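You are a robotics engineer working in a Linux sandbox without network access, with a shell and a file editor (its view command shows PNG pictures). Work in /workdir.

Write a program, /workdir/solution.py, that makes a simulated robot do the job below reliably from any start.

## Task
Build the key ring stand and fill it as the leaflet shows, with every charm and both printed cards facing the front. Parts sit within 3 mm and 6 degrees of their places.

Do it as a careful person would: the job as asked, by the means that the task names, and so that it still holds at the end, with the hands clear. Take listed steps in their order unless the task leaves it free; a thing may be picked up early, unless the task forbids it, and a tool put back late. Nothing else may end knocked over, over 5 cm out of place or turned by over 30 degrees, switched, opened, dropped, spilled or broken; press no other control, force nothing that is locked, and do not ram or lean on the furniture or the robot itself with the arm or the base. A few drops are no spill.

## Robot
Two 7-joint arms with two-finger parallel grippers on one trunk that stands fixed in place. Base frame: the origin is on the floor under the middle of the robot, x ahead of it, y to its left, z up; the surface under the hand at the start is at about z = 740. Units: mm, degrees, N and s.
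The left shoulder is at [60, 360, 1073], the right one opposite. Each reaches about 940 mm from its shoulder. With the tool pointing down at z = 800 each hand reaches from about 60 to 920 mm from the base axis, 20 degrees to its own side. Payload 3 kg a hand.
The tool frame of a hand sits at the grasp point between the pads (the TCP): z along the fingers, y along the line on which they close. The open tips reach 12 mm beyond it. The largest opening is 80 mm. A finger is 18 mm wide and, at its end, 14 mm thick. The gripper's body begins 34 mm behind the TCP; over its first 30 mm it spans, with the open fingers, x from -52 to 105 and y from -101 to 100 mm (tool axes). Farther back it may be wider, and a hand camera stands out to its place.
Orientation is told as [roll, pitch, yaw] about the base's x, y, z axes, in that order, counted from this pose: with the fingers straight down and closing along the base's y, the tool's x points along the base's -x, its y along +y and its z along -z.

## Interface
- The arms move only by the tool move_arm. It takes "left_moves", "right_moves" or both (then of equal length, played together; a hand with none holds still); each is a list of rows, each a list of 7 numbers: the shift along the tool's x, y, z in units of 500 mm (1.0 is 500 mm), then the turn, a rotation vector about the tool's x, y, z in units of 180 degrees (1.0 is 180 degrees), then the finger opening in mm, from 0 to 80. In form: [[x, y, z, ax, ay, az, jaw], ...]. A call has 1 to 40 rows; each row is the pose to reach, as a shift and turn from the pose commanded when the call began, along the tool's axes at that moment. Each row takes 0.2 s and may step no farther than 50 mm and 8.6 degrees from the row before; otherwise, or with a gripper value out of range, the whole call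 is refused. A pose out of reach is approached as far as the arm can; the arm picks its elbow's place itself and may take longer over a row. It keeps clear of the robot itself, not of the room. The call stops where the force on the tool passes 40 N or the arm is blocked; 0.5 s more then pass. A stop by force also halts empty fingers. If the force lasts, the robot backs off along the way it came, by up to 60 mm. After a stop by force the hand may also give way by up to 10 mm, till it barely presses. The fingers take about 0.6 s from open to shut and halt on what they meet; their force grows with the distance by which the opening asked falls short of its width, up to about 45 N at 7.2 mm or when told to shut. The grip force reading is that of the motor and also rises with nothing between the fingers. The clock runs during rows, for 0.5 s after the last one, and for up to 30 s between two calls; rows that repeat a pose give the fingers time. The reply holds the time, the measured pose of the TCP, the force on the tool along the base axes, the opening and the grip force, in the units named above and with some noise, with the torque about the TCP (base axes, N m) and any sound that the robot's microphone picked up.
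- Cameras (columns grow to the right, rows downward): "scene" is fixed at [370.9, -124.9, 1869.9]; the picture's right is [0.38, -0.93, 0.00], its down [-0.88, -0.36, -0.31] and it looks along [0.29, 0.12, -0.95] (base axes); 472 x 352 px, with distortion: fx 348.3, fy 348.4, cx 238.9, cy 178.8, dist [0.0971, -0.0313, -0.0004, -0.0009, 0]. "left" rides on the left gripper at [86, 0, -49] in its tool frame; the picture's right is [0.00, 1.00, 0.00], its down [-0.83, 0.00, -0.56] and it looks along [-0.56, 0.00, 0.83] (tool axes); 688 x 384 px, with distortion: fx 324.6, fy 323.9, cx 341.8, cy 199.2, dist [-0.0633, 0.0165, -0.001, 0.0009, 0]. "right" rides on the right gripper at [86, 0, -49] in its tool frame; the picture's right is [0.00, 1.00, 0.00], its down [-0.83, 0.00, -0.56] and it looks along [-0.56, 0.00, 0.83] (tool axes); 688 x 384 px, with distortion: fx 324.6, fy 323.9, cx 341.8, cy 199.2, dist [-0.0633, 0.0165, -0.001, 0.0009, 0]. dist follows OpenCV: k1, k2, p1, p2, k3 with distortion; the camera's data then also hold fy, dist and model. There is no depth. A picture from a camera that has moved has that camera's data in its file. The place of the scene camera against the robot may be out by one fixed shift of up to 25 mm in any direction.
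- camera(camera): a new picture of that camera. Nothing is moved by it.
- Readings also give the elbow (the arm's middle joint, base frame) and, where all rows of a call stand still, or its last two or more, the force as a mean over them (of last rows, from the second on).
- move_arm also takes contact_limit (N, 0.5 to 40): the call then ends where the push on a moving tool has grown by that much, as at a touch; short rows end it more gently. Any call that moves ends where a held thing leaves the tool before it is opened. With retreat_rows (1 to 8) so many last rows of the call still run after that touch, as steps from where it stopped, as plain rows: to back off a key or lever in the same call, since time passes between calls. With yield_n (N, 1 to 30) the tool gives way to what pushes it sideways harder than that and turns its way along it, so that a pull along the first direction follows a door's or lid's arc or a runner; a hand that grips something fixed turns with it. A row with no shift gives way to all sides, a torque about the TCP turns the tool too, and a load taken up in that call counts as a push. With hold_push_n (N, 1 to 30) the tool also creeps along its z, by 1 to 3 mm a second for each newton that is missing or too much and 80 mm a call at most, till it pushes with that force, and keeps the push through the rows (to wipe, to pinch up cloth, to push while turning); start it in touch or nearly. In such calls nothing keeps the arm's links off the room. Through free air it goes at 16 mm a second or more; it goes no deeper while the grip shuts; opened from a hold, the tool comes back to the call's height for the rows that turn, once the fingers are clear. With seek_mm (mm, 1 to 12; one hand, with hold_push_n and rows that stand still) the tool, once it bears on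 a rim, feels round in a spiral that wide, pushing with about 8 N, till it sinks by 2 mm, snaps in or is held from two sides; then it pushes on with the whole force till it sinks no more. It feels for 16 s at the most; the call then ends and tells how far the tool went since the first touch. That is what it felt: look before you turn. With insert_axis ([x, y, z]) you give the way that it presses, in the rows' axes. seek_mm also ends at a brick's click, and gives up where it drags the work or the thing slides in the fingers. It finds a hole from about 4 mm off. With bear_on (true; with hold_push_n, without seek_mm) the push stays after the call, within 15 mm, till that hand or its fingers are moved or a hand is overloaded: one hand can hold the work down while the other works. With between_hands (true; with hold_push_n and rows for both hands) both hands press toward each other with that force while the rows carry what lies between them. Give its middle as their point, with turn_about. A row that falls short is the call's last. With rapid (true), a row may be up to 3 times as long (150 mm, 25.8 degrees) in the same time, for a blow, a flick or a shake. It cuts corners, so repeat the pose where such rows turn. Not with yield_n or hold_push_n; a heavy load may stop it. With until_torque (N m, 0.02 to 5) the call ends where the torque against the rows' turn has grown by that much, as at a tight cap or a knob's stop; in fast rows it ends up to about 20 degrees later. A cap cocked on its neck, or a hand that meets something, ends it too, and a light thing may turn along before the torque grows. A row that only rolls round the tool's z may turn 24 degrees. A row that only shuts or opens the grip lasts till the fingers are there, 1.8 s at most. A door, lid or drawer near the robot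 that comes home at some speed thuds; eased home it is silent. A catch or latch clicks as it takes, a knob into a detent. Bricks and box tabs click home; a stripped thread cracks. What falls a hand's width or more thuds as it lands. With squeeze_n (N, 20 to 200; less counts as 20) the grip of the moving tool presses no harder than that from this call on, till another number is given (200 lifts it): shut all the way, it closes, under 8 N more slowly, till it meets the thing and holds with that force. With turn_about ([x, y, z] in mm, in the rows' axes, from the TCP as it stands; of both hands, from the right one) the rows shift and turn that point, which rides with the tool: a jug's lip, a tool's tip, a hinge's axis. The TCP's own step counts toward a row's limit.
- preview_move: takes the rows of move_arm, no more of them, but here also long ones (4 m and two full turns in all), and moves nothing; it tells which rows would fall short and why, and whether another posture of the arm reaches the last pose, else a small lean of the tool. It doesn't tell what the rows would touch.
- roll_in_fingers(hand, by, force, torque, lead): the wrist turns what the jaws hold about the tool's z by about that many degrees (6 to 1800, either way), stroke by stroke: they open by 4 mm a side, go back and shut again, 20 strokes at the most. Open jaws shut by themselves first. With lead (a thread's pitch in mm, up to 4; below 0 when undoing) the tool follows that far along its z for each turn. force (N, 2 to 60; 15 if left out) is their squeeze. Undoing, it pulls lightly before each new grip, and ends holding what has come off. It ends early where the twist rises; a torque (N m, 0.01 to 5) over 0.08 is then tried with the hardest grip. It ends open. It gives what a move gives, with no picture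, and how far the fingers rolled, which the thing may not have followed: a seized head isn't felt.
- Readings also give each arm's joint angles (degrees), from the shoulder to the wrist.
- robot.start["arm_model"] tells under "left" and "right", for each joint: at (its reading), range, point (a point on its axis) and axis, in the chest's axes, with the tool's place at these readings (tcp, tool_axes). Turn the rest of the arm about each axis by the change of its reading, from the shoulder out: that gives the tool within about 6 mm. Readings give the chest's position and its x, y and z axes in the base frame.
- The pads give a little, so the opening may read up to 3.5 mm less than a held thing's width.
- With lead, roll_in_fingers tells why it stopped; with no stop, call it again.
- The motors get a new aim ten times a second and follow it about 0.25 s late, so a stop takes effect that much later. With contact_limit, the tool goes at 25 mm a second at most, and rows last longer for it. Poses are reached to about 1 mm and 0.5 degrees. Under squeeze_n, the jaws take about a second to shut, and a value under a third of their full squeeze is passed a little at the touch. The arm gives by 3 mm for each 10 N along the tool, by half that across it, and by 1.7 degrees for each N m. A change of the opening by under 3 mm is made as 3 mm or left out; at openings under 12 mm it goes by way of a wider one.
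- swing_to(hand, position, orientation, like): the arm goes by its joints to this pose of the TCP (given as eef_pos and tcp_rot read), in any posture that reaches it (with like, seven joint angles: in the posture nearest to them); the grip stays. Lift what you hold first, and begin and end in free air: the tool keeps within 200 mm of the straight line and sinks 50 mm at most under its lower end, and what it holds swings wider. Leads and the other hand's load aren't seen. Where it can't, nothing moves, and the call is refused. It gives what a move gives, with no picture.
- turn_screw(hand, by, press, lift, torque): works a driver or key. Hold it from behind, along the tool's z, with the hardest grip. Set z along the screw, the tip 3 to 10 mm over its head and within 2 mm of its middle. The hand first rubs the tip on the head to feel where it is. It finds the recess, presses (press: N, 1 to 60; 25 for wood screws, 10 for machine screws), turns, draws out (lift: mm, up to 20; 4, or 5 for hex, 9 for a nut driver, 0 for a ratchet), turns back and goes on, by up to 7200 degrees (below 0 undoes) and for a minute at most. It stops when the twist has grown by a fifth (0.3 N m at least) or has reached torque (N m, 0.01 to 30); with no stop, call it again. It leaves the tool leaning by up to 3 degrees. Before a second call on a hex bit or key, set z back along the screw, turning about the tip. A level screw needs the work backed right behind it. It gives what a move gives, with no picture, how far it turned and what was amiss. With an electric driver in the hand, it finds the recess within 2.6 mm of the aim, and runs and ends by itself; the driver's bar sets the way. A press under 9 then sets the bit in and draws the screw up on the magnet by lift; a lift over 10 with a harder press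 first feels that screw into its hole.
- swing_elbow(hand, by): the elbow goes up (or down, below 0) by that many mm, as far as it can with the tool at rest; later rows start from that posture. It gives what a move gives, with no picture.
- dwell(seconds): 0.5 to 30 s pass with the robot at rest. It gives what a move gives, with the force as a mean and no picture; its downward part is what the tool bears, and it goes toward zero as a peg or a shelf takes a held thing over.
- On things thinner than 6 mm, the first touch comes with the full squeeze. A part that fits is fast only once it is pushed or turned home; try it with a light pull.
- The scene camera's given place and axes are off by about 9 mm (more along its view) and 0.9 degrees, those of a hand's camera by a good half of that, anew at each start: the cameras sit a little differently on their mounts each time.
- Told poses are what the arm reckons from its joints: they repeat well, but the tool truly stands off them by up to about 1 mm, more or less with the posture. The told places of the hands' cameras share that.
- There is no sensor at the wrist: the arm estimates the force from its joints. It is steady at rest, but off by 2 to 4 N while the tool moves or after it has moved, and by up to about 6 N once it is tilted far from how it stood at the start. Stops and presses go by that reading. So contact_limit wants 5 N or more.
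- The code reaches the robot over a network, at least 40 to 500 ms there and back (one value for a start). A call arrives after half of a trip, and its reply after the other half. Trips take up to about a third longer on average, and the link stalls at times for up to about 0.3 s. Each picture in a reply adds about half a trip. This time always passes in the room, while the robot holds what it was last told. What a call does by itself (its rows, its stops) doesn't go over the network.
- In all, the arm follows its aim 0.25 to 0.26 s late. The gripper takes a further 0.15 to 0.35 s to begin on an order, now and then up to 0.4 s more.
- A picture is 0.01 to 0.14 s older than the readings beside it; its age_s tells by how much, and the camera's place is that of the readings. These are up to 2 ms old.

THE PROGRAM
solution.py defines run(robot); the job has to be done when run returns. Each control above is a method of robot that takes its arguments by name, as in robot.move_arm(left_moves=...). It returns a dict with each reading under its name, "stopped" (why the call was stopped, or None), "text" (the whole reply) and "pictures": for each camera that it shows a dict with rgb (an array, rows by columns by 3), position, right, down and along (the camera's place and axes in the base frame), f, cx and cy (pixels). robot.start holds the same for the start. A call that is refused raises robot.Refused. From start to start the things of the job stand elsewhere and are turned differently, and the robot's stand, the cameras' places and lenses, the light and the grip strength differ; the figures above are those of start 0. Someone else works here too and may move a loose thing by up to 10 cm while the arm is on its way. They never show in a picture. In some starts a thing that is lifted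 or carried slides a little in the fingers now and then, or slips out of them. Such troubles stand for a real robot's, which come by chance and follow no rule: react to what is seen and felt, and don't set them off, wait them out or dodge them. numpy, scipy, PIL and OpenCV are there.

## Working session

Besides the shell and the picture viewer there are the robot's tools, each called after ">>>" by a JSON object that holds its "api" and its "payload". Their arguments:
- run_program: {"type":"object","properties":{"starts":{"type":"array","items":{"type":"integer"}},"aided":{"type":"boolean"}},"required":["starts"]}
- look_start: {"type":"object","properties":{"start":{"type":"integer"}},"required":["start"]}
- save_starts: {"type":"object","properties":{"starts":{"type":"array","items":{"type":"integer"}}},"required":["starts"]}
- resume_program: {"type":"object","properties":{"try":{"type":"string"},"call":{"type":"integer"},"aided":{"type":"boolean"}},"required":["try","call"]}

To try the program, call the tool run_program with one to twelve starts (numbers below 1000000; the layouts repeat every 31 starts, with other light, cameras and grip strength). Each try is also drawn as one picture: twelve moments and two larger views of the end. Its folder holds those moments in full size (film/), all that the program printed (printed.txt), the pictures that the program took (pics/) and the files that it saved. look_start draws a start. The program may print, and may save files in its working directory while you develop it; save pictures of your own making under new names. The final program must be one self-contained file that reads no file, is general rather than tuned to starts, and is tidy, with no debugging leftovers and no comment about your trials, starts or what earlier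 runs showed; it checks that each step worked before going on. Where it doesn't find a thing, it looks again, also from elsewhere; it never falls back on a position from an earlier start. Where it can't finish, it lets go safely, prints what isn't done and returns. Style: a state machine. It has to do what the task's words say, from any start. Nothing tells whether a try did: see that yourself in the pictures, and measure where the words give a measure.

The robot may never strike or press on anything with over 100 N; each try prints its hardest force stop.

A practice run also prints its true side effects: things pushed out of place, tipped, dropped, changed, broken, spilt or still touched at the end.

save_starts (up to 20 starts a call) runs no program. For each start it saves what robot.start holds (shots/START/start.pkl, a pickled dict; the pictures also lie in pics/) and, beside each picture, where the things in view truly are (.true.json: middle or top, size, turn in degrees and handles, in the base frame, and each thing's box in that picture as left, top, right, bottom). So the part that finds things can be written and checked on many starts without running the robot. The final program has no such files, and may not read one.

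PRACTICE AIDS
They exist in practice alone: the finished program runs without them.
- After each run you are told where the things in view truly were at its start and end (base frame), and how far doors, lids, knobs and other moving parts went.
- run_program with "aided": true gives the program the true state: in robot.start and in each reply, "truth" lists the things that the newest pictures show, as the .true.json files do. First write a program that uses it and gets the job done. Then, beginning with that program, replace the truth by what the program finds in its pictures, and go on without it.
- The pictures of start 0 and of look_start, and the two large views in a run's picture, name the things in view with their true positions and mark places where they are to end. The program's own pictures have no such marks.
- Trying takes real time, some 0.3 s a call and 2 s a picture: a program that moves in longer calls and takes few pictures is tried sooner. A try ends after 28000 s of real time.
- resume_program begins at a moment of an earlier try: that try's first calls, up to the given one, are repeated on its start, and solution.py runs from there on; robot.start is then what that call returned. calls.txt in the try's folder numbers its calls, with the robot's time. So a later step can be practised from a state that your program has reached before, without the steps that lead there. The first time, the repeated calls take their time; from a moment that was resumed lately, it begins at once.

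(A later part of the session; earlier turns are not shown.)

```bash
cd /workdir; ls; wc -l src/*; cat src/a_geometry.py src/b_kit.py
```

```text
brief.py
calL.npy
calR.npy
dev1.py
dev_tail.py
dev_tail_survey.py
devlib.py
dryall.sh
e1.py
e10.py
e11.py
e12.py
e13.py
e2.py
e3.py
e4.py
e5.py
e6.py
e7.py
e8.py
e9.py
ed.py
h.py
head.py
hook1.py
hook_drop.py
hook_over.py
ik.py
lib.py
mk.py
odd.py
pics
replay.py
rp.py
runs
shots
show.sh
solution.py
src
src_bak
src_bak2
src_bak3
start0
t1.py
t10.py
t11.py
t12.py
t13.py
t14.py
t15.py
t16.py
t17.py
t18.py
t19.py
t2.py
t20.py
t21.py
t22.py
t23.py
t24.py
t25.py
t26.py
t27.py
t28.py
t29.py
t3.py
t30.py
t31.py
t32.py
t4.py
t5.py
t6.py
t7.py
t8.py
t9.py
v
  173 src/a_geometry.py
   95 src/b_kit.py
  187 src/c_vision.py
  146 src/d_search.py
  147 src/e_stray.py
  168 src/f_arms.py
  384 src/g_plans.py
  655 src/j_job.py
 1955 total
"""Builds the key ring stand and fills it in the order of the leaflet.

The hand cameras are calibrated on the kit, and every part is measured by fitting its edges just
before it is taken and just before it is set in. Units: mm, degrees; poses are 4 x 4 matrices.
"""
import itertools
from dataclasses import dataclass, replace
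from enum import Enum
from functools import cache, cached_property

import cv2
import numpy as np
from scipy.ndimage import gaussian_filter1d
from scipy.optimize import least_squares, linear_sum_assignment
from scipy.spatial import KDTree
from scipy.spatial.transform import Rotation


# ------------------------------------------------------------------------------------ geometry

def pose(x=0.0, y=0.0, z=0.0, roll=0.0, pitch=0.0, yaw=0.0):
    matrix = np.eye(4)
    matrix[:3, :3] = Rotation.from_euler("xyz", [roll, pitch, yaw], degrees=True).as_matrix()
    matrix[:3, 3] = x, y, z
    return matrix


def from_vector(vector):
    """The pose made of a shift and a rotation vector."""
    matrix = pose(*vector[:3])
    matrix[:3, :3] = Rotation.from_rotvec(vector[3:], degrees=True).as_matrix()
    return matrix


def to_vector(matrix):
    return np.r_[matrix[:3, 3], Rotation.from_matrix(matrix[:3, :3]).as_rotvec(degrees=True)]


inv = np.linalg.inv
ENDLESS = 1e6
DOWNWARD = np.diag([-1.0, 1.0, -1.0, 1.0])


def tool(x=0.0, y=0.0, z=0.0, roll=0.0, pitch=0.0, yaw=0.0):
    """A pose of the tool, counted from fingers straight down."""
    return pose(x, y, z, roll, pitch, yaw) @ DOWNWARD


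def raised(matrix, by):
    return pose(z=by) @ matrix


def apply(matrix, points):
    return points @ matrix[:3, :3].T + matrix[:3, 3]


def heading(matrix):
    return np.degrees(np.arctan2(matrix[1, 0], matrix[0, 0]))


def tilt(matrix):
    return np.degrees(np.arccos(np.clip(matrix[2, 2], -1, 1)))


def angle_between(first, second):
    return np.linalg.norm(to_vector(inv(first) @ second)[3:])


def distance_between(first, second):
    return np.linalg.norm((first - second)[:3, 3])


def wrapped(angle):
    return (angle + 180) % 360 - 180


def unit(vectors):
    return vectors / (np.linalg.norm(vectors, axis=-1, keepdims=True) + 1e-12)


def frame_of(origin, y, z):
    """The pose at the origin with this y, and with its z as near to the given one as that allows."""
    x = unit(np.cross(y, z))
    matrix = pose(*origin)
    matrix[:3, :3] = np.column_stack([x, unit(y), np.cross(x, unit(y))])
    return matrix


def box(x, y, z):
    """Low and high corner of a box; a single number is a half width about zero."""
    return np.array([(-span, span) if np.isscalar(span) else span for span in (x, y, z)], float).T


class Solids:
    """A set of boxes in the base frame, for tests of sight and of clearance."""

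    def __init__(self, placed_boxes):
        frames = np.array([frame for frame, boxes in placed_boxes for _ in boxes]).reshape(-1, 4, 4)
        corners = np.array([b for _, boxes in placed_boxes for b in boxes]).reshape(-1, 2, 3)
        self.axes = frames[:, :3, :3]
        self.half = (corners[:, 1] - corners[:, 0]) / 2
        self.centre = np.einsum("nij,nj->ni", self.axes, corners.mean(1)) + frames[:, :3, 3]

    def hide(self, points, eye):
        """Which of the points cannot be seen from the eye."""
        start = np.einsum("nji,nj->ni", self.axes, eye - self.centre)
        rays = np.einsum("nji,pj->pni", self.axes, points - eye, optimize=True) + 1e-9
        middle, spread = -start / rays, self.half / np.abs(rays)
        enter, leave = (middle - spread).max(2), (middle + spread).min(2)
        return ((enter < leave) & (enter < 1) & (enter > 0)).any(1)

    def clearances(self, other):
        """For each box a lower bound of its distance from the other set; below zero in overlap."""
        offset = other.centre[None] - self.centre[:, None]
        turn = np.abs(np.einsum("aji,bjk->abik", self.axes, other.axes, optimize=True))
        mine = (np.abs(np.einsum("aji,abj->abi", self.axes, offset)) - self.half[:, None]
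                - np.einsum("abik,bk->abi", turn, other.half))
        theirs = (np.abs(np.einsum("bji,abj->abi", other.axes, offset)) - other.half[None]
                  - np.einsum("abik,ai->abk", turn, self.half))
        heights = [(np.abs(solids.axes[:, 2]) * solids.half).sum(1) for solids in (self, other)]
        vertical = np.abs(offset[..., 2]) - np.add.outer(*heights)
        return np.max([mine.max(2), theirs.max(2), vertical], axis=0).min(1, initial=np.inf)


class Shape:
    """A rigid thing made of boxes less holes, with points strung along its sharp edges.

    Holes open at its top, some by way of a wider mouth. Lumps take up room and block the view.
    Neither mouths nor lumps have edges worth measuring.
    """

    def __init__(self, boxes, holes=(), mouths=(), lumps=(), spacing=3.0):
        self.boxes, self.hollows, self.bulk = list(boxes), [*holes, *mouths], [*boxes, *lumps]
        strands = [self._strand(corners, axis, ends, spacing, is_hole)
                   for group, is_hole in ((boxes, False), (holes, True))
                   for corners in group for axis in range(3)
                   for ends in itertools.product((0, 1), repeat=2)]
        self.points, self.along, self.normals, self.widths = map(np.concatenate, zip(*strands))
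        self.middle = (self.points.min(0) + self.points.max(0)) / 2
        self.strand = np.repeat(np.arange(len(strands)), [len(strand[0]) for strand in strands])
        self.lookouts = self.points + 0.1 * self.normals.sum(1)
        self.lookouts[self.widths[:, 0] == ENDLESS, 2] = max(high[2] for _, high in boxes) + 0.1

    def contains(self, points):
        def within(group):
            return sum((((points > low) & (points < high)).all(-1) for low, high in group), False)
        return (within(self.boxes) > 0) & (within(self.hollows) == 0)

    def coincide(self, first, second, within):
        """Whether the shape's edges lie in the same places in both poses, be it turned over or not."""
        return KDTree(self.points).query(apply(inv(first) @ second, self.points))[0].max() < within

    def _strand(self, corners, axis, ends, spacing, is_hole):
        """Points of one box edge, its direction, and the normals and widths of its two faces."""
        across = [k for k in range(3) if k != axis]
        low, high = corners[:, axis]
        count = max(3, int((high - low) / spacing))
        points = np.zeros((count, 3))
        points[:, axis] = low + (np.arange(count) + 1) / (count + 1) * (high - low)
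        points[:, across] = corners[ends, across]
        sides = np.array(list(itertools.product((-1, 1), repeat=2)))[:, :, None] * np.eye(3)[across]
        filled = self.contains(points[:, None] + 0.05 * sides.sum(1))
        sharp = filled.sum(1) == 1
        points, inward = points[sharp], sides[filled[sharp].argmax(1)]
        widths = np.full((len(points), 2), ENDLESS)
        if not is_hole:
            steps = np.arange(0.25, 40, 0.5)[:, None]
            for face in (0, 1):
                line = (points + 0.05 * inward[:, face])[:, None] + steps * inward[:, None, 1 - face]
                widths[:, face] = 0.5 * np.cumprod(self.contains(line), axis=1).sum(1)
        return points, np.tile(np.eye(3)[axis], (len(points), 1)), -inward, widths


# ------------------------------------------------------------------------------------- the kit
# The frame of the stand lies in the middle of the base's top, x to the back and y to the left.
# A part has its origin where it meets the rim of its seat; a rail has it on its top.

TABLE_Z, BOARD_Z, BOARD_DEPTH = 740.0, 749.0, 325.0
DECK_Z = BOARD_Z + 20          # top of the base and of the parts holder
SEAT_DEPTH = 12.0              # of every slot and hole
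STEPS = ((-48.0, 14.0), (0.0, 42.0), (48.0, 70.0))     # x and height, from the front
COLUMNS = {"yellow": 85.5, "blue": 28.5, "red": -28.5, "white": -85.5}
CARD_COLOURS = {"yellow": (0.50, 0.41, 0.09), "blue": (0.21, 0.33, 0.46),
                "red": (0.66, 0.18, 0.16), "white": (0.36, 0.34, 0.30)}
RACK_ROWS = (-112.5, -37.5, 37.5, 112.5)
RACK_COLUMNS = (-96.0, -32.0, 32.0, 96.0)


def slot(x, y, across, along, heights=(-SEAT_DEPTH, 0)):
    return box((x - across / 2, x + across / 2), (y - along / 2, y + along / 2), heights)


BASE = Shape([box(102, 125, (-20, 0))],
             [slot(0, 85, 81, 10), slot(0, -85, 81, 10), slot(82, 0, 17, 17), slot(-88, 0, 3.2, 61.5)])
BASE_FEET = np.array(list(itertools.product((-82.0, 82.0), (-105.0, 105.0), [-20.0])))
SIDE = Shape([box(40, 4.5, (-SEAT_DEPTH, 0))]
             + [box((max(x - 24, -68), min(x + 24, 68)), 4.5, (0, top)) for x, top in STEPS]
             + [box((x - 6, x + 6), 4.5, (top, top + 7)) for x, top in STEPS]
             + [box((x - 4, x + 4), 2.5, (top + 7, top + 9)) for x, top in STEPS], spacing=2.0)
POST = Shape([box(8, 8, (-10, 158)), box(8, 68, (158, 176))], [slot(0, 0, 2.8, 131, (164, 174.5))],
             [slot(0, 0, 5.4, 134, (174.5, 176))], lumps=[box(6, 6, (-SEAT_DEPTH, -10))], spacing=2.0)
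RAIL = Shape([box(13, 120, (-24, 0))], [slot(0, y, 2.8, 47, (-SEAT_DEPTH, -1.5)) for y in COLUMNS.values()],
             [slot(0, y, 5.2, 50, (-1.5, 0)) for y in COLUMNS.values()])
SIGN = Shape([box(1, 65, (-SEAT_DEPTH, 43))], spacing=2.0)
PRICE_CARD = Shape([box(1, 30, (-SEAT_DEPTH, 24))], spacing=2.0)
KEY_RING = Shape([box(1, 23, (-SEAT_DEPTH, 54))], spacing=2.0,
                 lumps=[box((-10, -1), 11, (4, 26)), box((-4, -1), 9, (26, 41))])
CARDS = {SIGN: (55, 22, 34), PRICE_CARD: (24, 6, 17), KEY_RING: (18, 43, 51)}     # half width and heights of the print
HOLDER = Shape([box(60, 115, (-20, 0))], [slot(0, 90, 81, 10), slot(0, 20, 81, 10), slot(0, -60, 17, 17)])
RACK_SLOTS = [(RACK_ROWS[3], 50, 131.5), (RACK_ROWS[3], -85, 61.5),
              *((x, y, 47.5) for x in RACK_ROWS[:3] for y in RACK_COLUMNS)]
RACK = Shape([box((x - 11, x + 11), 128, (-19, 0)) for x in RACK_ROWS] + [box(112.5, 128, (-19, -13))],
             [slot(x, y, 3.2, length, (-10, 0)) for x, y, length in RACK_SLOTS])


def tipped(lean):
    """Tips a part forward about its foot."""
    return pose(z=-SEAT_DEPTH, pitch=-lean) @ pose(z=SEAT_DEPTH)


class Part:
    """A thing that lies loose (no carrier), sits in another thing, or is held by an arm."""

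    def __init__(self, name, shape, local, carrier=None, lean=0.0):
        self.name, self.shape = name, shape
        self.origin = None     # the seat or place that it was last taken from
        self.put(local, carrier, lean)

    def put(self, local, carrier, lean=0.0, fallen=False):
        """lean is how far the part tips forward in its slot until the fingers right it."""
        self.local, self.carrier, self.lean, self.fallen = local @ tipped(lean), carrier, lean, fallen

    @property
    def upright(self):
        return self.pose @ tipped(-self.lean)

    @property
    def pose(self):
        return self.local if self.carrier is None else self.carrier.pose @ self.local

    @property
    def middle(self):
        return apply(self.pose, self.shape.middle)

    @property
    def held(self):
        return self.carrier is not None and self.carrier.shape is None

    def rides_on(self, other):
        carrier = self.carrier
        return self is other or carrier is other or (isinstance(carrier, Part) and carrier.rides_on(other))

    @property
    def root(self):
        return self.carrier.root if isinstance(self.carrier, Part) else self


def hand_boxes(gap):
    """The room that a hand takes up, in its tool frame."""
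    half = gap / 2
    fingers = [box(width, sorted((side * half, side * (half + thickness))), height)
               for side in (-1, 1)
               for width, thickness, height in ((9, 14, (-7, 12)), (10.5, 20, (-19, -7)), (10.5, 24, (-34, -19)))]
    return [*fingers, box(19, 101, (-107, -34)), box((-52, -30), 17, (-80, -44)),
            box((76, 106), 14, (-80, -49)), box((19, 91), 9, (-100, -62)),
            box(44, 44, (-260, -108)), box(26, (-90, 101), (-150, -107))]
```

```bash
cd /workdir; cat src/j_job.py
```

```text
# --------------------------------------------------------------------------- the state machine

LOOSE = [3, 3, 0.7, 0.15, 0.15, 1.0]             # doubts: mm along and degrees about x, y, z
ON_AN_EDGE = [2, 3, 1, 0.5, 2, 1]
IN_SEAT = [0.8, 0.8, 0.5, 0.3, 0.5, 0.3]
ASKEW = [1.5, 1.5, 3, 2, 2, 1]
IN_FINGERS = [0.6, 0.3, 0.6, 0.15, 0.3, 0.15]
SLID = [4, 0.3, 4, 0.15, 3, 0.15]
CAMERA = [4, 4, 8, 0.5, 0.5, 0.5]
WELL_SEEN, IN_PLACE = 0.65, 0.78                 # share of the edges that a good fit meets from afar and near by
MOST_SETBACKS, MOST_DRAGS = 12, 10
SEARCH_SPOTS = np.array(list(itertools.product((600.0, 780.0), np.arange(-400, 401, 160.0))))
ALOFT = 1050.0                                   # over this height a hand is clear of everything
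EMPTY = 0.25                                     # opening of shut fingers that hold nothing


class State(Enum):
    SURVEY = "survey"
    CHOOSE = "choose"
    TAKE = "take"
    DRAG = "drag"
    HOIST = "hoist"
    SET_IN = "set_in"
    CHECK = "check"
    RETREAT = "retreat"
    SEARCH = "search"
    RECOVER = "recover"
    PICK_UP = "pick_up"
    EXAMINE = "examine"
    REGRIP = "regrip"
    HAND_OVER = "hand_over"
    INSPECT = "inspect"
    FINISH = "finish"


def lean_of(part):
    return CARD_LEAN if part.shape is KEY_RING else 0


def resting_height(part):
    return BOARD_Z - min(low[2] for low, _ in part.shape.bulk)


def levelled(part, place=None):
    """The pose of a part that stands flat on the board at this place, or at its own."""
    place = part.pose if place is None else place
    return pose(*place[:2, 3], resting_height(part), yaw=heading(place))


class Job:
    """Each state is a method that does one step and names the next state."""

    def __init__(self, robot):
        self.arms = self.left, self.right = Arm(robot, "left"), Arm(robot, "right")
        self.refusal = robot.Refused
        self.parts, self.seats = [], []
        self.missing, self.just_found, self.failed = [], [], []
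        self.rack_drawn = False
        self.base = self.rack = self.site = self.plan = self.relay = None
        self.setbacks = self.drags = 0

    def run(self):
        state = State.SURVEY
        while state is not None:
            try:
                state = getattr(self, state.value)()
            except (Trouble, self.refusal) as trouble:
                state = self.after_trouble(state, trouble)

    def after_trouble(self, state, trouble):
        """A held part gets a second try and is then put back; an empty hand draws back and plans anew."""
        print(f"{state.value}: {trouble}")
        self.setbacks += 1
        plan = self.plan
        if state is State.FINISH:
            return None
        if state is State.SURVEY:
            return State.SURVEY if self.setbacks < 4 else State.FINISH
        if state in (State.CHOOSE, State.INSPECT) or self.setbacks > MOST_SETBACKS:
            return State.FINISH
        if state in (State.CHECK, State.RECOVER):
            return state
        if not plan.part.held:
            self.failed.append(plan.key)
            return State.CHOOSE if state is State.RETREAT else State.RETREAT
        if plan.arm.gap < EMPTY:
            return State.RECOVER
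        plan.attempts += 1
        if state in (State.PICK_UP, State.EXAMINE, State.REGRIP, State.HAND_OVER):
            return State.REGRIP if plan.attempts < 5 else State.FINISH
        if plan.attempts == 1 and plan.part.shape in CARDS:
            return State.EXAMINE
        if plan.attempts == 2:
            self.failed.append(plan.key)
            plan.seat = plan.part.origin
        return State.SET_IN if plan.attempts < 5 else State.FINISH

    # ---- getting about

    def travel(self, arm, goal, jaw=None):
        """Brings the arm to the goal, with the other one out of its way."""
        holding = self.held_by(arm) is not None
        self.park(self.other(arm))
        if not holding and (abs(arm.joints[2]) > 33 or arm.aim[2, 2] > -0.25):
            self.park(arm)
        arm.move(*plan_route(arm, self.parts, goal, arm.gap if holding else max(arm.gap, jaw or 0)), jaw=jaw)

    def rise(self, arm):
        """Brings the arm up into free air."""
        if arm.aim[2, 3] < ALOFT:
            arm.move(*plan_route(arm, self.parts, tool(640, 240 * arm.sign, ALOFT + 10), arm.gap))

    def park(self, arm):
        """Going by the joints also undoes the elbow's creeping sideways as the wrist turns to and fro."""
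        if distance_between(arm.aim, arm.rest) > 20:
            self.rise(arm)
            if not arm.swing(arm.rest):
                arm.move((arm.rest, FAST))

    def other(self, arm):
        return self.right if arm is self.left else self.left

    def held_by(self, arm):
        return next((part for part in self.parts if part.carrier is arm.grasp), None)

    def family(self, part):
        return [other for other in self.parts if other.rides_on(part)]

    # ---- measuring

    def add(self, *arguments, **named):
        self.parts.append(Part(*arguments, **named))
        return self.parts[-1]

    def measure(self, picture, root):
        """Fits a loose thing and what stands on it anew; tells whether it is still about where it was."""
        before = root.local
        if root.shape is RAIL and tilt(before) > 4:
            doubt = ON_AN_EDGE
        else:
            doubt, root.local = LOOSE, levelled(root)
        fit([picture], self.parts, {root: doubt})
        enough = IN_PLACE - (0.15 if root in self.just_found else 0)
        self.just_found = []
        if support([picture], self.parts, self.family(root), play=1.0) >= enough:
            return True
        root.local = before
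        self.missing = [part for part in self.loose() if part.shape is root.shape]
        return False

    def loose(self):
        """The things on the board that are still needed."""
        return [part for part in self.parts
                if part.carrier is None and not part.fallen and (part.shape in (BASE, RAIL) or len(self.family(part)) > 1)]

    def refit(self, picture, part, near, far):
        """Fits a part that has some play; it counts as far from where it was only if that is plain to see."""
        before, results = part.local, []
        seen = self.family(part) if part.shape is None else [part]
        for doubt, search, favour in ((near, False, 0), (far, True, -0.15)):
            part.local = before
            fit([picture], self.parts, {part: doubt}, search=search)
            results.append((support([picture], self.parts, seen) + favour, part.local))
        quality, part.local = max(results, key=lambda result: result[0])
        return quality

    def seen_pose(self, picture, part):
        """Where one picture shows a part that stands in a seat, and how well."""
        nominal = part.local
        quality = self.refit(picture, part, IN_SEAT, ASKEW)
        seen, part.local = part.pose, nominal
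        return seen, quality

    def locate(self, pictures, part, region, last_known=False):
        """Searches the region for a missing thing, perhaps at its last place first; tells whether it was found."""
        others = [other.pose for other in self.parts if other.shape is part.shape and other not in self.missing]
        before = part.local

        def free(place):
            return not any((np.abs((inv(other) @ place)[:2, 3]) < (20, 200)).all() for other in others)

        def trials():
            if last_known:
                yield levelled(part), IN_PLACE
            for guess in candidates(pictures, PATTERNS[part.shape], region, 5):
                yield guess, WELL_SEEN

        for guess, enough in trials():
            if free(guess) and settle(pictures, self.parts, part, guess) >= enough and free(part.pose):
                self.missing.remove(part)
                return True
        part.local = before
        return False

    # ---- states

    def survey(self):
        """Looks over the table, calibrates both cameras on the kit, and finds every part."""
        pictures = {arm: [] for arm in self.arms}
        shift = (0, 35, -35)[self.setbacks % 3]
        for x, aside, z, yaw in ((540, 270, 1040, 0), (690, 175, 1010, 50), (690, 175, 1010, -20),
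                                 (690, 175, 1010, -90), (690, 175, 1010, -160)):
            paths = {}
            for arm in self.arms:
                goal, arm.jaw = tool(x + shift, aside * arm.sign - 25, z - shift / 2, yaw=yaw * arm.sign), 14
                paths[arm] = arm.path((goal, FAST)) + [goal]
            drive(paths)
            for arm in self.arms:
                pictures[arm].append(arm.look())
        self.parts = []
        self.base = self.add("base", BASE, np.eye(4))
        guess = candidates(sum(pictures.values(), []), PATTERNS[BASE], TABLE, 1)[0]
        for arm in self.arms:
            self.base.local = guess
            fit(pictures[arm], self.parts, {self.base: [4, 4, 0.3, 0.05, 0.05, 1.5]}, CAMERA)
        if settle(pictures[self.right], self.parts, self.base, self.base.local) < WELL_SEEN:
            raise Trouble("the base is not to be seen")
        self.find_kit(pictures)
        for arm in self.arms:
            roots = {part: LOOSE for part in self.parts if part.carrier is None and part.shape is not RAIL}
            for root in roots:
                root.local = levelled(root)
            if overhang(self.rack, [self.base.pose])[0] > 16:
                roots[self.base] = ASKEW
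            fit(pictures[arm], self.parts, roots, CAMERA, search=False)
        self.tell_colours(pictures[self.left])
        self.left.wall = self.rack.pose[1, 3] + RACK_TO_WALL
        self.site = building_site(self.base, self.rack, self.parts, self.left)
        self.seats = leaflet(self.base)
        return State.CHOOSE

    def find_kit(self, pictures):
        holder = self.add("parts holder", HOLDER, np.eye(4))
        for y in (90, 20):
            self.add("side", SIDE, pose(0, y), holder)
        self.add("post", POST, pose(0, -60, yaw=90), holder)
        self.rack = self.add("card rack", RACK, np.eye(4))
        cards = [("sign", SIGN, 0), ("price card", PRICE_CARD, 0)] + 12 * [("key ring", KEY_RING, CARD_LEAN)]
        for (name, shape, lean), (x, y, _) in zip(cards, RACK_SLOTS):
            self.add(name, shape, pose(x, y, 2), self.rack, lean)
        self.missing = [holder, self.rack, *(self.add("rail", RAIL, np.eye(4)) for _ in STEPS)]
        for part in list(self.missing):
            order = self.arms if part is self.rack else self.arms[::-1]
            if not any(self.locate(pictures[arm], part, TABLE) for arm in order):
                raise Trouble(f"the {part.name} is not to be seen")

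    def tell_colours(self, pictures):
        """Names each key ring after the colour of its card; there are three of each."""
        rings = [part for part in self.parts if part.shape is KEY_RING]
        colours = [face_colour(pictures, self.parts, ring) for ring in rings]
        if any(colour is None for colour in colours):
            raise Trouble("not every key ring is to be seen")
        names = [name for name in CARD_COLOURS for _ in STEPS]
        misfit = np.linalg.norm(np.array(colours)[:, None] - [CARD_COLOURS[name] for name in names], axis=2)
        for ring, index in zip(rings, linear_sum_assignment(misfit ** 2)[1]):
            ring.name = names[index]

    def due(self):
        """The empty seats that wait for no other."""
        return [seat for seat in self.seats if seat.part is None and all(earlier.part for earlier in seat.after)]

    def choose(self):
        """Picks the next errand."""
        due = self.due()
        if not due:
            return State.INSPECT
        if self.base_is_caught():
            due = [min(due, key=lambda seat: seat.pose[0, 3] if seat.wants == "side" else np.inf)]
        self.plan = self.plan_for_base(4, 10) if len(self.family(self.base)) == 2 else None
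        fallen = [part.name for part in self.parts if part.fallen]
        for name in sorted(dict.fromkeys(seat.wants for seat in due), key=lambda name: name not in fallen):
            self.plan = self.plan or self.plan_for([seat for seat in due if seat.wants == name])
        self.plan = self.plan or self.plan_for_base(2.5, 6) or self.plan_for_rack(due[0])
        if self.plan is None:
            raise Trouble(f"no way to put in the {due[0].label}")
        if self.plan.part.fallen:
            return State.PICK_UP if self.plan.part in self.just_found else State.RECOVER
        return State.TAKE

    def base_is_caught(self):
        return overhang(self.rack, [self.base.pose])[0] > 16 and self.base.pose[0, 3] < self.site[0] - 12

    def plan_for_base(self, degrees, distance):
        """With a side or a rail for a handle, the base is turned to face the robot and drawn near."""
        (x, y), yaw = self.base.pose[:2, 3], heading(self.base.pose)
        if self.drags >= MOST_DRAGS or (abs(yaw) < degrees and np.linalg.norm(self.site - (x, y)) < distance):
            return None
        self.drags += 1
        ways = ([level_way((x, y, yaw), (x + 40, y, yaw))] if self.base_is_caught() else
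                ways_to_site(self.base, self.rack, self.parts, self.site))
        handles = [part for part in self.family(self.base) if part.shape in (SIDE, RAIL)]
        return plan_drag(self.arms, self.parts, handles, ways)

    def offered_for(self, seat):
        """The parts that could go into a seat; one that waits in the stand for a new grip comes first."""
        seated = [other.part for other in self.seats]
        offered = [part for part in self.parts if part.name == seat.wants and part not in seated]
        return [part for part in offered if part.root is self.base] or offered

    def plan_for(self, seats):
        """A fallen part goes first; a part that cannot go straight into its seat goes by way of another."""
        offered, halfway = self.offered_for(seats[0]), seats[0].by_way_of
        fallen, tidy = ([part for part in offered if part.fallen is wanted] for wanted in (True, False))
        choices = [transfers(self.arms, fallen, seats), *(pick_ups(self.arms, self.parts, part) for part in fallen),
                   transfers(self.arms, tidy, seats),
                   transfers(self.arms, [part for part in tidy if halfway and part.root is not self.base], [halfway])]
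        return next(filter(None, (best_plan(self.parts, options, self.failed) for options in choices)), None)

    def plan_for_rack(self, seat):
        """A rack with a card that is out of reach is drawn a little nearer by a card in its middle."""
        if self.rack_drawn or not any(part.root is self.rack for part in self.offered_for(seat)):
            return None
        self.rack_drawn = True
        x, y = self.rack.pose[:2, 3]
        yaw = heading(self.rack.pose)
        cards = sorted(self.family(self.rack)[1:], key=lambda card: abs(card.local[1, 3]) + card.local[0, 3] / 10)
        return plan_drag(self.arms, self.parts, cards[:2], [level_way((x, y, yaw), (x - 35, y, yaw))])
< truncated lines 318-360 >
...part.name, levelled(part))
        return Seat(label, part.name, part.local @ tipped(-part.lean), Seat(label, "", None, part=part.carrier))

    def drag(self):
        """Slides a carrier over the board by the part that stands in it, a stretch at a time."""
        arm, carrier, way = self.plan.arm, self.plan.part.root, self.plan.drag
        square, gap = inv(levelled(carrier)) @ arm.aim, arm.gap
        hold, twisted = raised(square, 2), False
        while way and arm.gap < gap + 10:
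            count = 2 if twisted else 4
            place, way = way[:count][-1], way[count:]
            if arm.margin(place @ hold) < 0:
                break
            arm.move((place @ hold, SLOW))
            carrier.local = place
            if twisted or arm.gap > gap + 0.6:
                self.follow_twist(arm, carrier, square, arm.gap - gap)
                hold, twisted = inv(carrier.pose) @ arm.aim, arm.gap > gap + 0.6
            if np.linalg.norm(arm.force[:2]) > 12:
                break
        return self.end_drag(arm, carrier)

    def hoist(self):
        """Feet that hang over the board's edge would catch on it: the handle, canted in its slot, lifts them."""
        arm, start = self.plan.arm, self.plan.arm.aim
        foot = pose(*self.plan.part.pose[:3, 3]) @ pose(z=-SEAT_DEPTH / 2)
        canted = foot @ pose(pitch=7.5) @ inv(foot) @ start
        shift = self.plan.drag[-1] @ inv(self.base.pose)
        arm.move((canted, CREEP), (raised(canted, 5), CREEP), (shift @ raised(canted, 5), SLOW), (shift @ start, CREEP))
        self.base.local = self.plan.drag[-1]
        return self.end_drag(arm, self.base)

    def end_drag(self, arm, carrier):
        self.let_go(self.plan)
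        if self.measure(arm.look(), carrier):
            return State.CHOOSE
        self.missing = self.loose()
        return State.SEARCH

    def follow_twist(self, arm, carrier, hold, pried):
        """A dragged thing lags behind by as much as it pries the fingers open; a picture tells which way."""
        picture, results = arm.look(), []
        for way in (1, -1):
            carrier.local = levelled(carrier, arm.pose @ pose(yaw=way * (1.5 + 3.1 * max(pried, 0))) @ inv(hold))
            fit([picture], self.parts, {carrier: [4, 4, 1, 0.5, 0.5, 2]})
            results.append((support([picture], self.parts, [carrier], play=1.0), carrier.local))
        carrier.local = levelled(carrier, max(results, key=lambda result: result[0])[1])

    def let_go(self, plan, by=30):
        plan.arm.move(jaw=max(plan.opening, min(plan.arm.gap + 5, 80)))
        plan.arm.move((backed_off(plan.arm.aim, by), CAREFUL))

    def set_in(self):
        """Carries the held part over its seat, measures both, feels the part in and lets it go."""
        arm, part, seat = self.plan.arm, self.plan.part, self.plan.seat
        host, before = seat.host and seat.host.part, seat.pose
        self.travel(arm, raised(seat.pose @ inv(arm.grasp.local @ part.local), seat.depth + HOVER))
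        picture = self.look_holding(arm)
        if host and not self.measure(picture, host.root):
            return State.SEARCH
        if distance_between(seat.pose, before) > 5:
            return State.SET_IN
        target = self.seen_pose(picture, host)[0] @ seat.local if host and host.carrier else seat.pose
        self.refit(picture, arm.grasp, IN_FINGERS, SLID)
        if not self.feel_in(arm, target @ inv(arm.grasp.local @ part.local), seat):
            raise Trouble(f"the {seat.label} does not go in")
        part.put(seat.local, host, lean_of(part))
        self.let_go(self.plan)
        return State.CHECK

    def look_holding(self, arm, *watched):
        picture = arm.look(*watched)
        if self.plan.part.held and self.plan.arm.gap < EMPTY:
            raise Trouble(f"the {self.plan.part.name} is gone from the fingers")
        return picture

    def feel_in(self, arm, goal, seat):
        """Lowers the part a little past the rim, circles there until it sinks, and pushes it home."""
        def height():
            return arm.pose[2, 3] - goal[2, 3]

        arm.move((raised(goal, seat.depth + 2.5), SLOW))
        aim = pose(*(arm.aim - arm.pose)[:2, 3] / 2) @ goal
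        pressing = raised(aim, seat.depth - 5.5)
        arm.move((pressing, CREEP))
        for radius in self.plan.handling.circles:
            if seat.depth - 3.8 < height() < seat.depth + 2:
                drive({arm: [pose(yaw=angle) @ pose(radius) @ pose(yaw=-angle) @ pressing
                             for angle in range(0, 361, 45)] + [pressing]})
        if height() <= seat.depth - 3.8:
            for push in (2.5, 6) if not seat.drop else (-seat.drop,):
                arm.move((raised(aim, -push), CREEP))
                if height() < 2:
                    break
            if height() < max(seat.drop + 2, seat.depth / 2):
                arm.move((raised(aim, height() - 0.3), SLOW))
                return True
        arm.move((raised(aim, seat.depth + HOVER), SLOW))
        return False

    def check(self):
        """Makes sure from a picture, and from the front if that leaves a doubt, that the part sits in its seat."""
        arm, part, seat = self.plan.arm, self.plan.part, self.plan.seat
        if seat is part.origin and part.root is not self.base:
            return State.CHOOSE
        if not (self.sits(arm.look(), part) or self.sits(self.front_view(arm), part)):
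            return State.RECOVER
        self.tick_off(seat, part)
        return State.CHOOSE

    def tick_off(self, seat, part):
        if seat in self.due():
            seat.part = part
            print(f"{seat.label} is in")

    def front_view(self, arm):
        self.travel(arm, arm.within_reach(levelled(self.base) @ tool(-170, 0, 230, pitch=-25)))
        return arm.look()

    def sits(self, picture, part):
        self.measure(picture, self.base)
        found, quality = self.seen_pose(picture, part)
        return quality > 0.4 and distance_between(found, part.pose) < 4 and angle_between(found, part.pose) < 7

    def retreat(self):
        """Takes an empty hand back from whatever it met."""
        self.let_go(self.plan)
        return State.CHOOSE

    def search(self):
        """Looks for things that are no longer where they were, first near those places, then all over."""
        pictures, sought = [], list(self.missing)
        holding = self.plan.arm if self.held_by(self.plan.arm) else None
        for attempt, (back, aside, yaw) in enumerate(((50, 0, 0), (0, 60, -90), (120, 120, -45), (120, -120, 0))):
            seen_from = []
            for x, y in sorted((part.pose[:2, 3] for part in self.missing), key=lambda place: place[1]):
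                if all(abs(y - other) > 150 for other in seen_from):
                    seen_from.append(y)
                    arm = holding or (self.left if y > -100 else self.right)
                    view = tool(x - back, y + aside * arm.sign, 1080 if holding else 1030, yaw=yaw * arm.sign)
                    self.travel(arm, arm.within_reach(view))
                    pictures.append(self.look_holding(arm))
            for part in list(self.missing):
                near = np.clip(part.pose[:2, 3] + [[-130], [130]], *TABLE)
                self.locate(pictures, part, near if attempt < 2 else TABLE, last_known=True)
            if not self.missing:
                self.just_found = sought
                return State.SET_IN if holding else State.CHOOSE
        raise Trouble(f"the {self.missing[0].name} is not to be found")

    def recover(self):
        """Looks for a fallen part: where it was last, where it came from and was to go, and then all over."""
        part = self.plan.part
        seats = [seat for seat in (part.origin, self.plan.seat) if seat and seat.host]
        expected = [seat.pose @ tipped(lean_of(part)) for seat in seats] + [part.pose]
        last, origin = part.middle[:2], part.origin.pose[:2, 3]
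        back = np.clip(origin - last, -40, 40) if part.held else 0
        part.put(part.pose, None, fallen=True)
        others, seen_from = [other for other in self.parts if other is not part], []
        for spot in (last + back, origin, *(place[:2, 3] for place in expected), *SEARCH_SPOTS):
            if all(np.linalg.norm(spot - other) > 70 for other in seen_from):
                seen_from.append(spot)
                if self.find_near(spot, part, others, expected):
                    break
        else:
            print(f"the {part.name} is not to be found")
            self.parts = others
            return State.CHOOSE
        self.just_found = [part]
        for seat, place in zip(seats, expected):
            if part.shape.coincide(place, part.pose, 4):
                part.put(seat.local, seat.host.part, lean_of(part))
                self.tick_off(seat, part)
        return State.CHOOSE

    def find_near(self, spot, part, others, expected):
        """Looks at a spot from four sides; tells whether the fallen part lies there."""
        arm, size, pictures = self.left if spot[1] > -100 else self.right, np.ptp(part.shape.points, axis=0).max(), []
        part.local = pose(z=-ENDLESS)
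        for yaw in (65, -20, -105, -190):
            view = arm.within_reach(tool(*spot, 940 if size < 150 else 1000, yaw=yaw * arm.sign))
            while room(obstacles(others), [view], 14)[0] < 20:
                view = arm.within_reach(raised(view, 15))
            self.travel(arm, view, jaw=14)
            pictures.append(arm.look())
        fit(pictures, others, {other: LOOSE for other in others if other.carrier is None}, search=False)
        reach = 100 + size / 2
        region = np.array([[*(spot - reach), TABLE_Z - 5], [*(spot + reach), 1000]])
        found = find_fallen(pictures, self.parts, part, region, expected) >= WELL_SEEN
        if found and part.shape in CARDS:
            face_forward(part, sum(lettering(picture, self.parts, part) for picture in pictures))
        return found

    def pick_up(self):
        """Takes a fallen part as it lies."""
        plan, self.just_found = self.plan, []
        target = plan.taking
        self.travel(plan.arm, backed_off(target, 30), jaw=plan.opening)
        plan.arm.look()
        self.close_on(plan, target)
        self.book(plan, target)
        plan.arm.move((raised(target, SEAT_DEPTH + HOVER), SLOW))
        return State.EXAMINE if plan.part.shape in CARDS else State.REGRIP

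    def examine(self):
        """Shows both faces of a held card to the other camera, to tell its place in the fingers and its front."""
        arm, part = self.plan.arm, self.plan.part
        looker, shown = self.other(arm), MEETING @ tool(y=60 * arm.sign, roll=-50 * arm.sign)
        view = tool(pitch=-30, yaw=90 * arm.sign)
        view[:3, 3] = apply(shown, np.array([0, 0, 30])) - apply(view @ looker.mount, np.array([0, 0, 190]))
        self.park(looker)
        self.rise(arm)
        counts = 0
        for spin in (0, 180):
            if not (arm.swing(shown @ pose(yaw=spin)) and (spin or looker.swing(view))):
                raise Trouble(f"the {part.name} cannot be shown to the other hand")
            picture = self.look_holding(looker, arm)
            if find_in_fingers(picture, self.parts, part) < WELL_SEEN:
                raise Trouble(f"the {part.name} is not to be made out in the fingers")
            counts = counts + lettering(picture, self.parts, part)
        face_forward(part, counts)
        looker.move((backed_off(view, 60), FAST))
        return State.REGRIP

    def regrip(self):
        """Goes on to the seat if the grip allows that; otherwise the other hand is to take the part over."""
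        plan, part = self.plan, self.plan.part
        plan = self.plan = replace(plan, grip=Grip(inv(part.pose) @ plan.arm.pose, plan.grip.width, 0))
        due = [seat for seat in self.due() if seat.wants == part.name]
        for seats in (due, [seat.by_way_of for seat in due if seat.by_way_of]):
            setting = best_plan(self.parts, settings(plan, seats), self.failed)
            if setting:
                self.plan = replace(setting, attempts=plan.attempts)
                self.book(self.plan, plan.arm.pose)
                self.park(self.other(plan.arm))
                if plan.arm.aim[2, 3] > ALOFT:
                    seated = setting.seat.pose @ setting.grip.pose
                    plan.arm.swing(plan.arm.within_reach(raised(seated, MEETING[2, 3] - seated[2, 3])))
                return State.SET_IN
        self.relay = plan_hand_over(plan, self.arms, self.parts, due + [seat.by_way_of for seat in due if seat.by_way_of], self.failed)
        if self.relay is None:
            raise Trouble(f"no way to grip the {part.name} anew")
        return State.HAND_OVER

    def hand_over(self):
        """Both hands meet in free air, and the empty one takes the part from the other."""
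        giving, taking = self.plan, self.relay
        self.failed.append(taking.key)
        self.park(taking.arm)
        self.rise(giving.arm)
        for place in meetings(giving, taking):
            if all(plan.arm.swing(place @ backed_off(plan.hold, STAND_OFF)) for plan in (giving, taking)):
                break
        else:
            raise Trouble(f"the hands cannot meet at the {giving.part.name}")
        giving.arm.move((place @ giving.hold, CAREFUL))
        try:
            taking.arm.move((backed_off(taking.taking, 30), CAREFUL), jaw=taking.opening)
            self.look_holding(taking.arm, giving.arm)
            target = taking.taking
            self.close_on(taking, target)
            self.book(replace(taking, attempts=giving.attempts), target)
        finally:
            self.let_go(taking if self.plan is giving else giving, STAND_OFF)
        return State.REGRIP

    def inspect(self):
        picture = self.front_view(self.left)
        self.measure(picture, self.base)
        for seat in self.seats:
            if seat.part in self.parts:
                found, quality = self.seen_pose(picture, seat.part)
                print("INSPECT", seat.label, to_vector(inv(seat.part.pose) @ found).round(1), round(quality, 2))
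        return State.FINISH

    def set_down(self, arm, part):
        """Lowers a part that will go in nowhere until it touches at its former place, and lets it go."""
        origin = part.origin
        touching = raised(origin.pose @ inv(arm.grasp.local @ part.local), origin.depth if origin.host else 0)
        self.travel(arm, raised(touching, HOVER))
        arm.move((touching, CREEP))
        self.parts.remove(part)
        self.let_go(self.plan)

    def finish(self):
        for arm in self.arms:
            part = self.held_by(arm)
            if part:
                self.set_down(arm, part)
            self.park(arm)
        undone = [seat.label for seat in self.seats if seat.part is None]
        print("not done: " + ", ".join(undone) if undone or not self.seats else "the stand is built and filled")


def run(robot):
    Job(robot).run()
```

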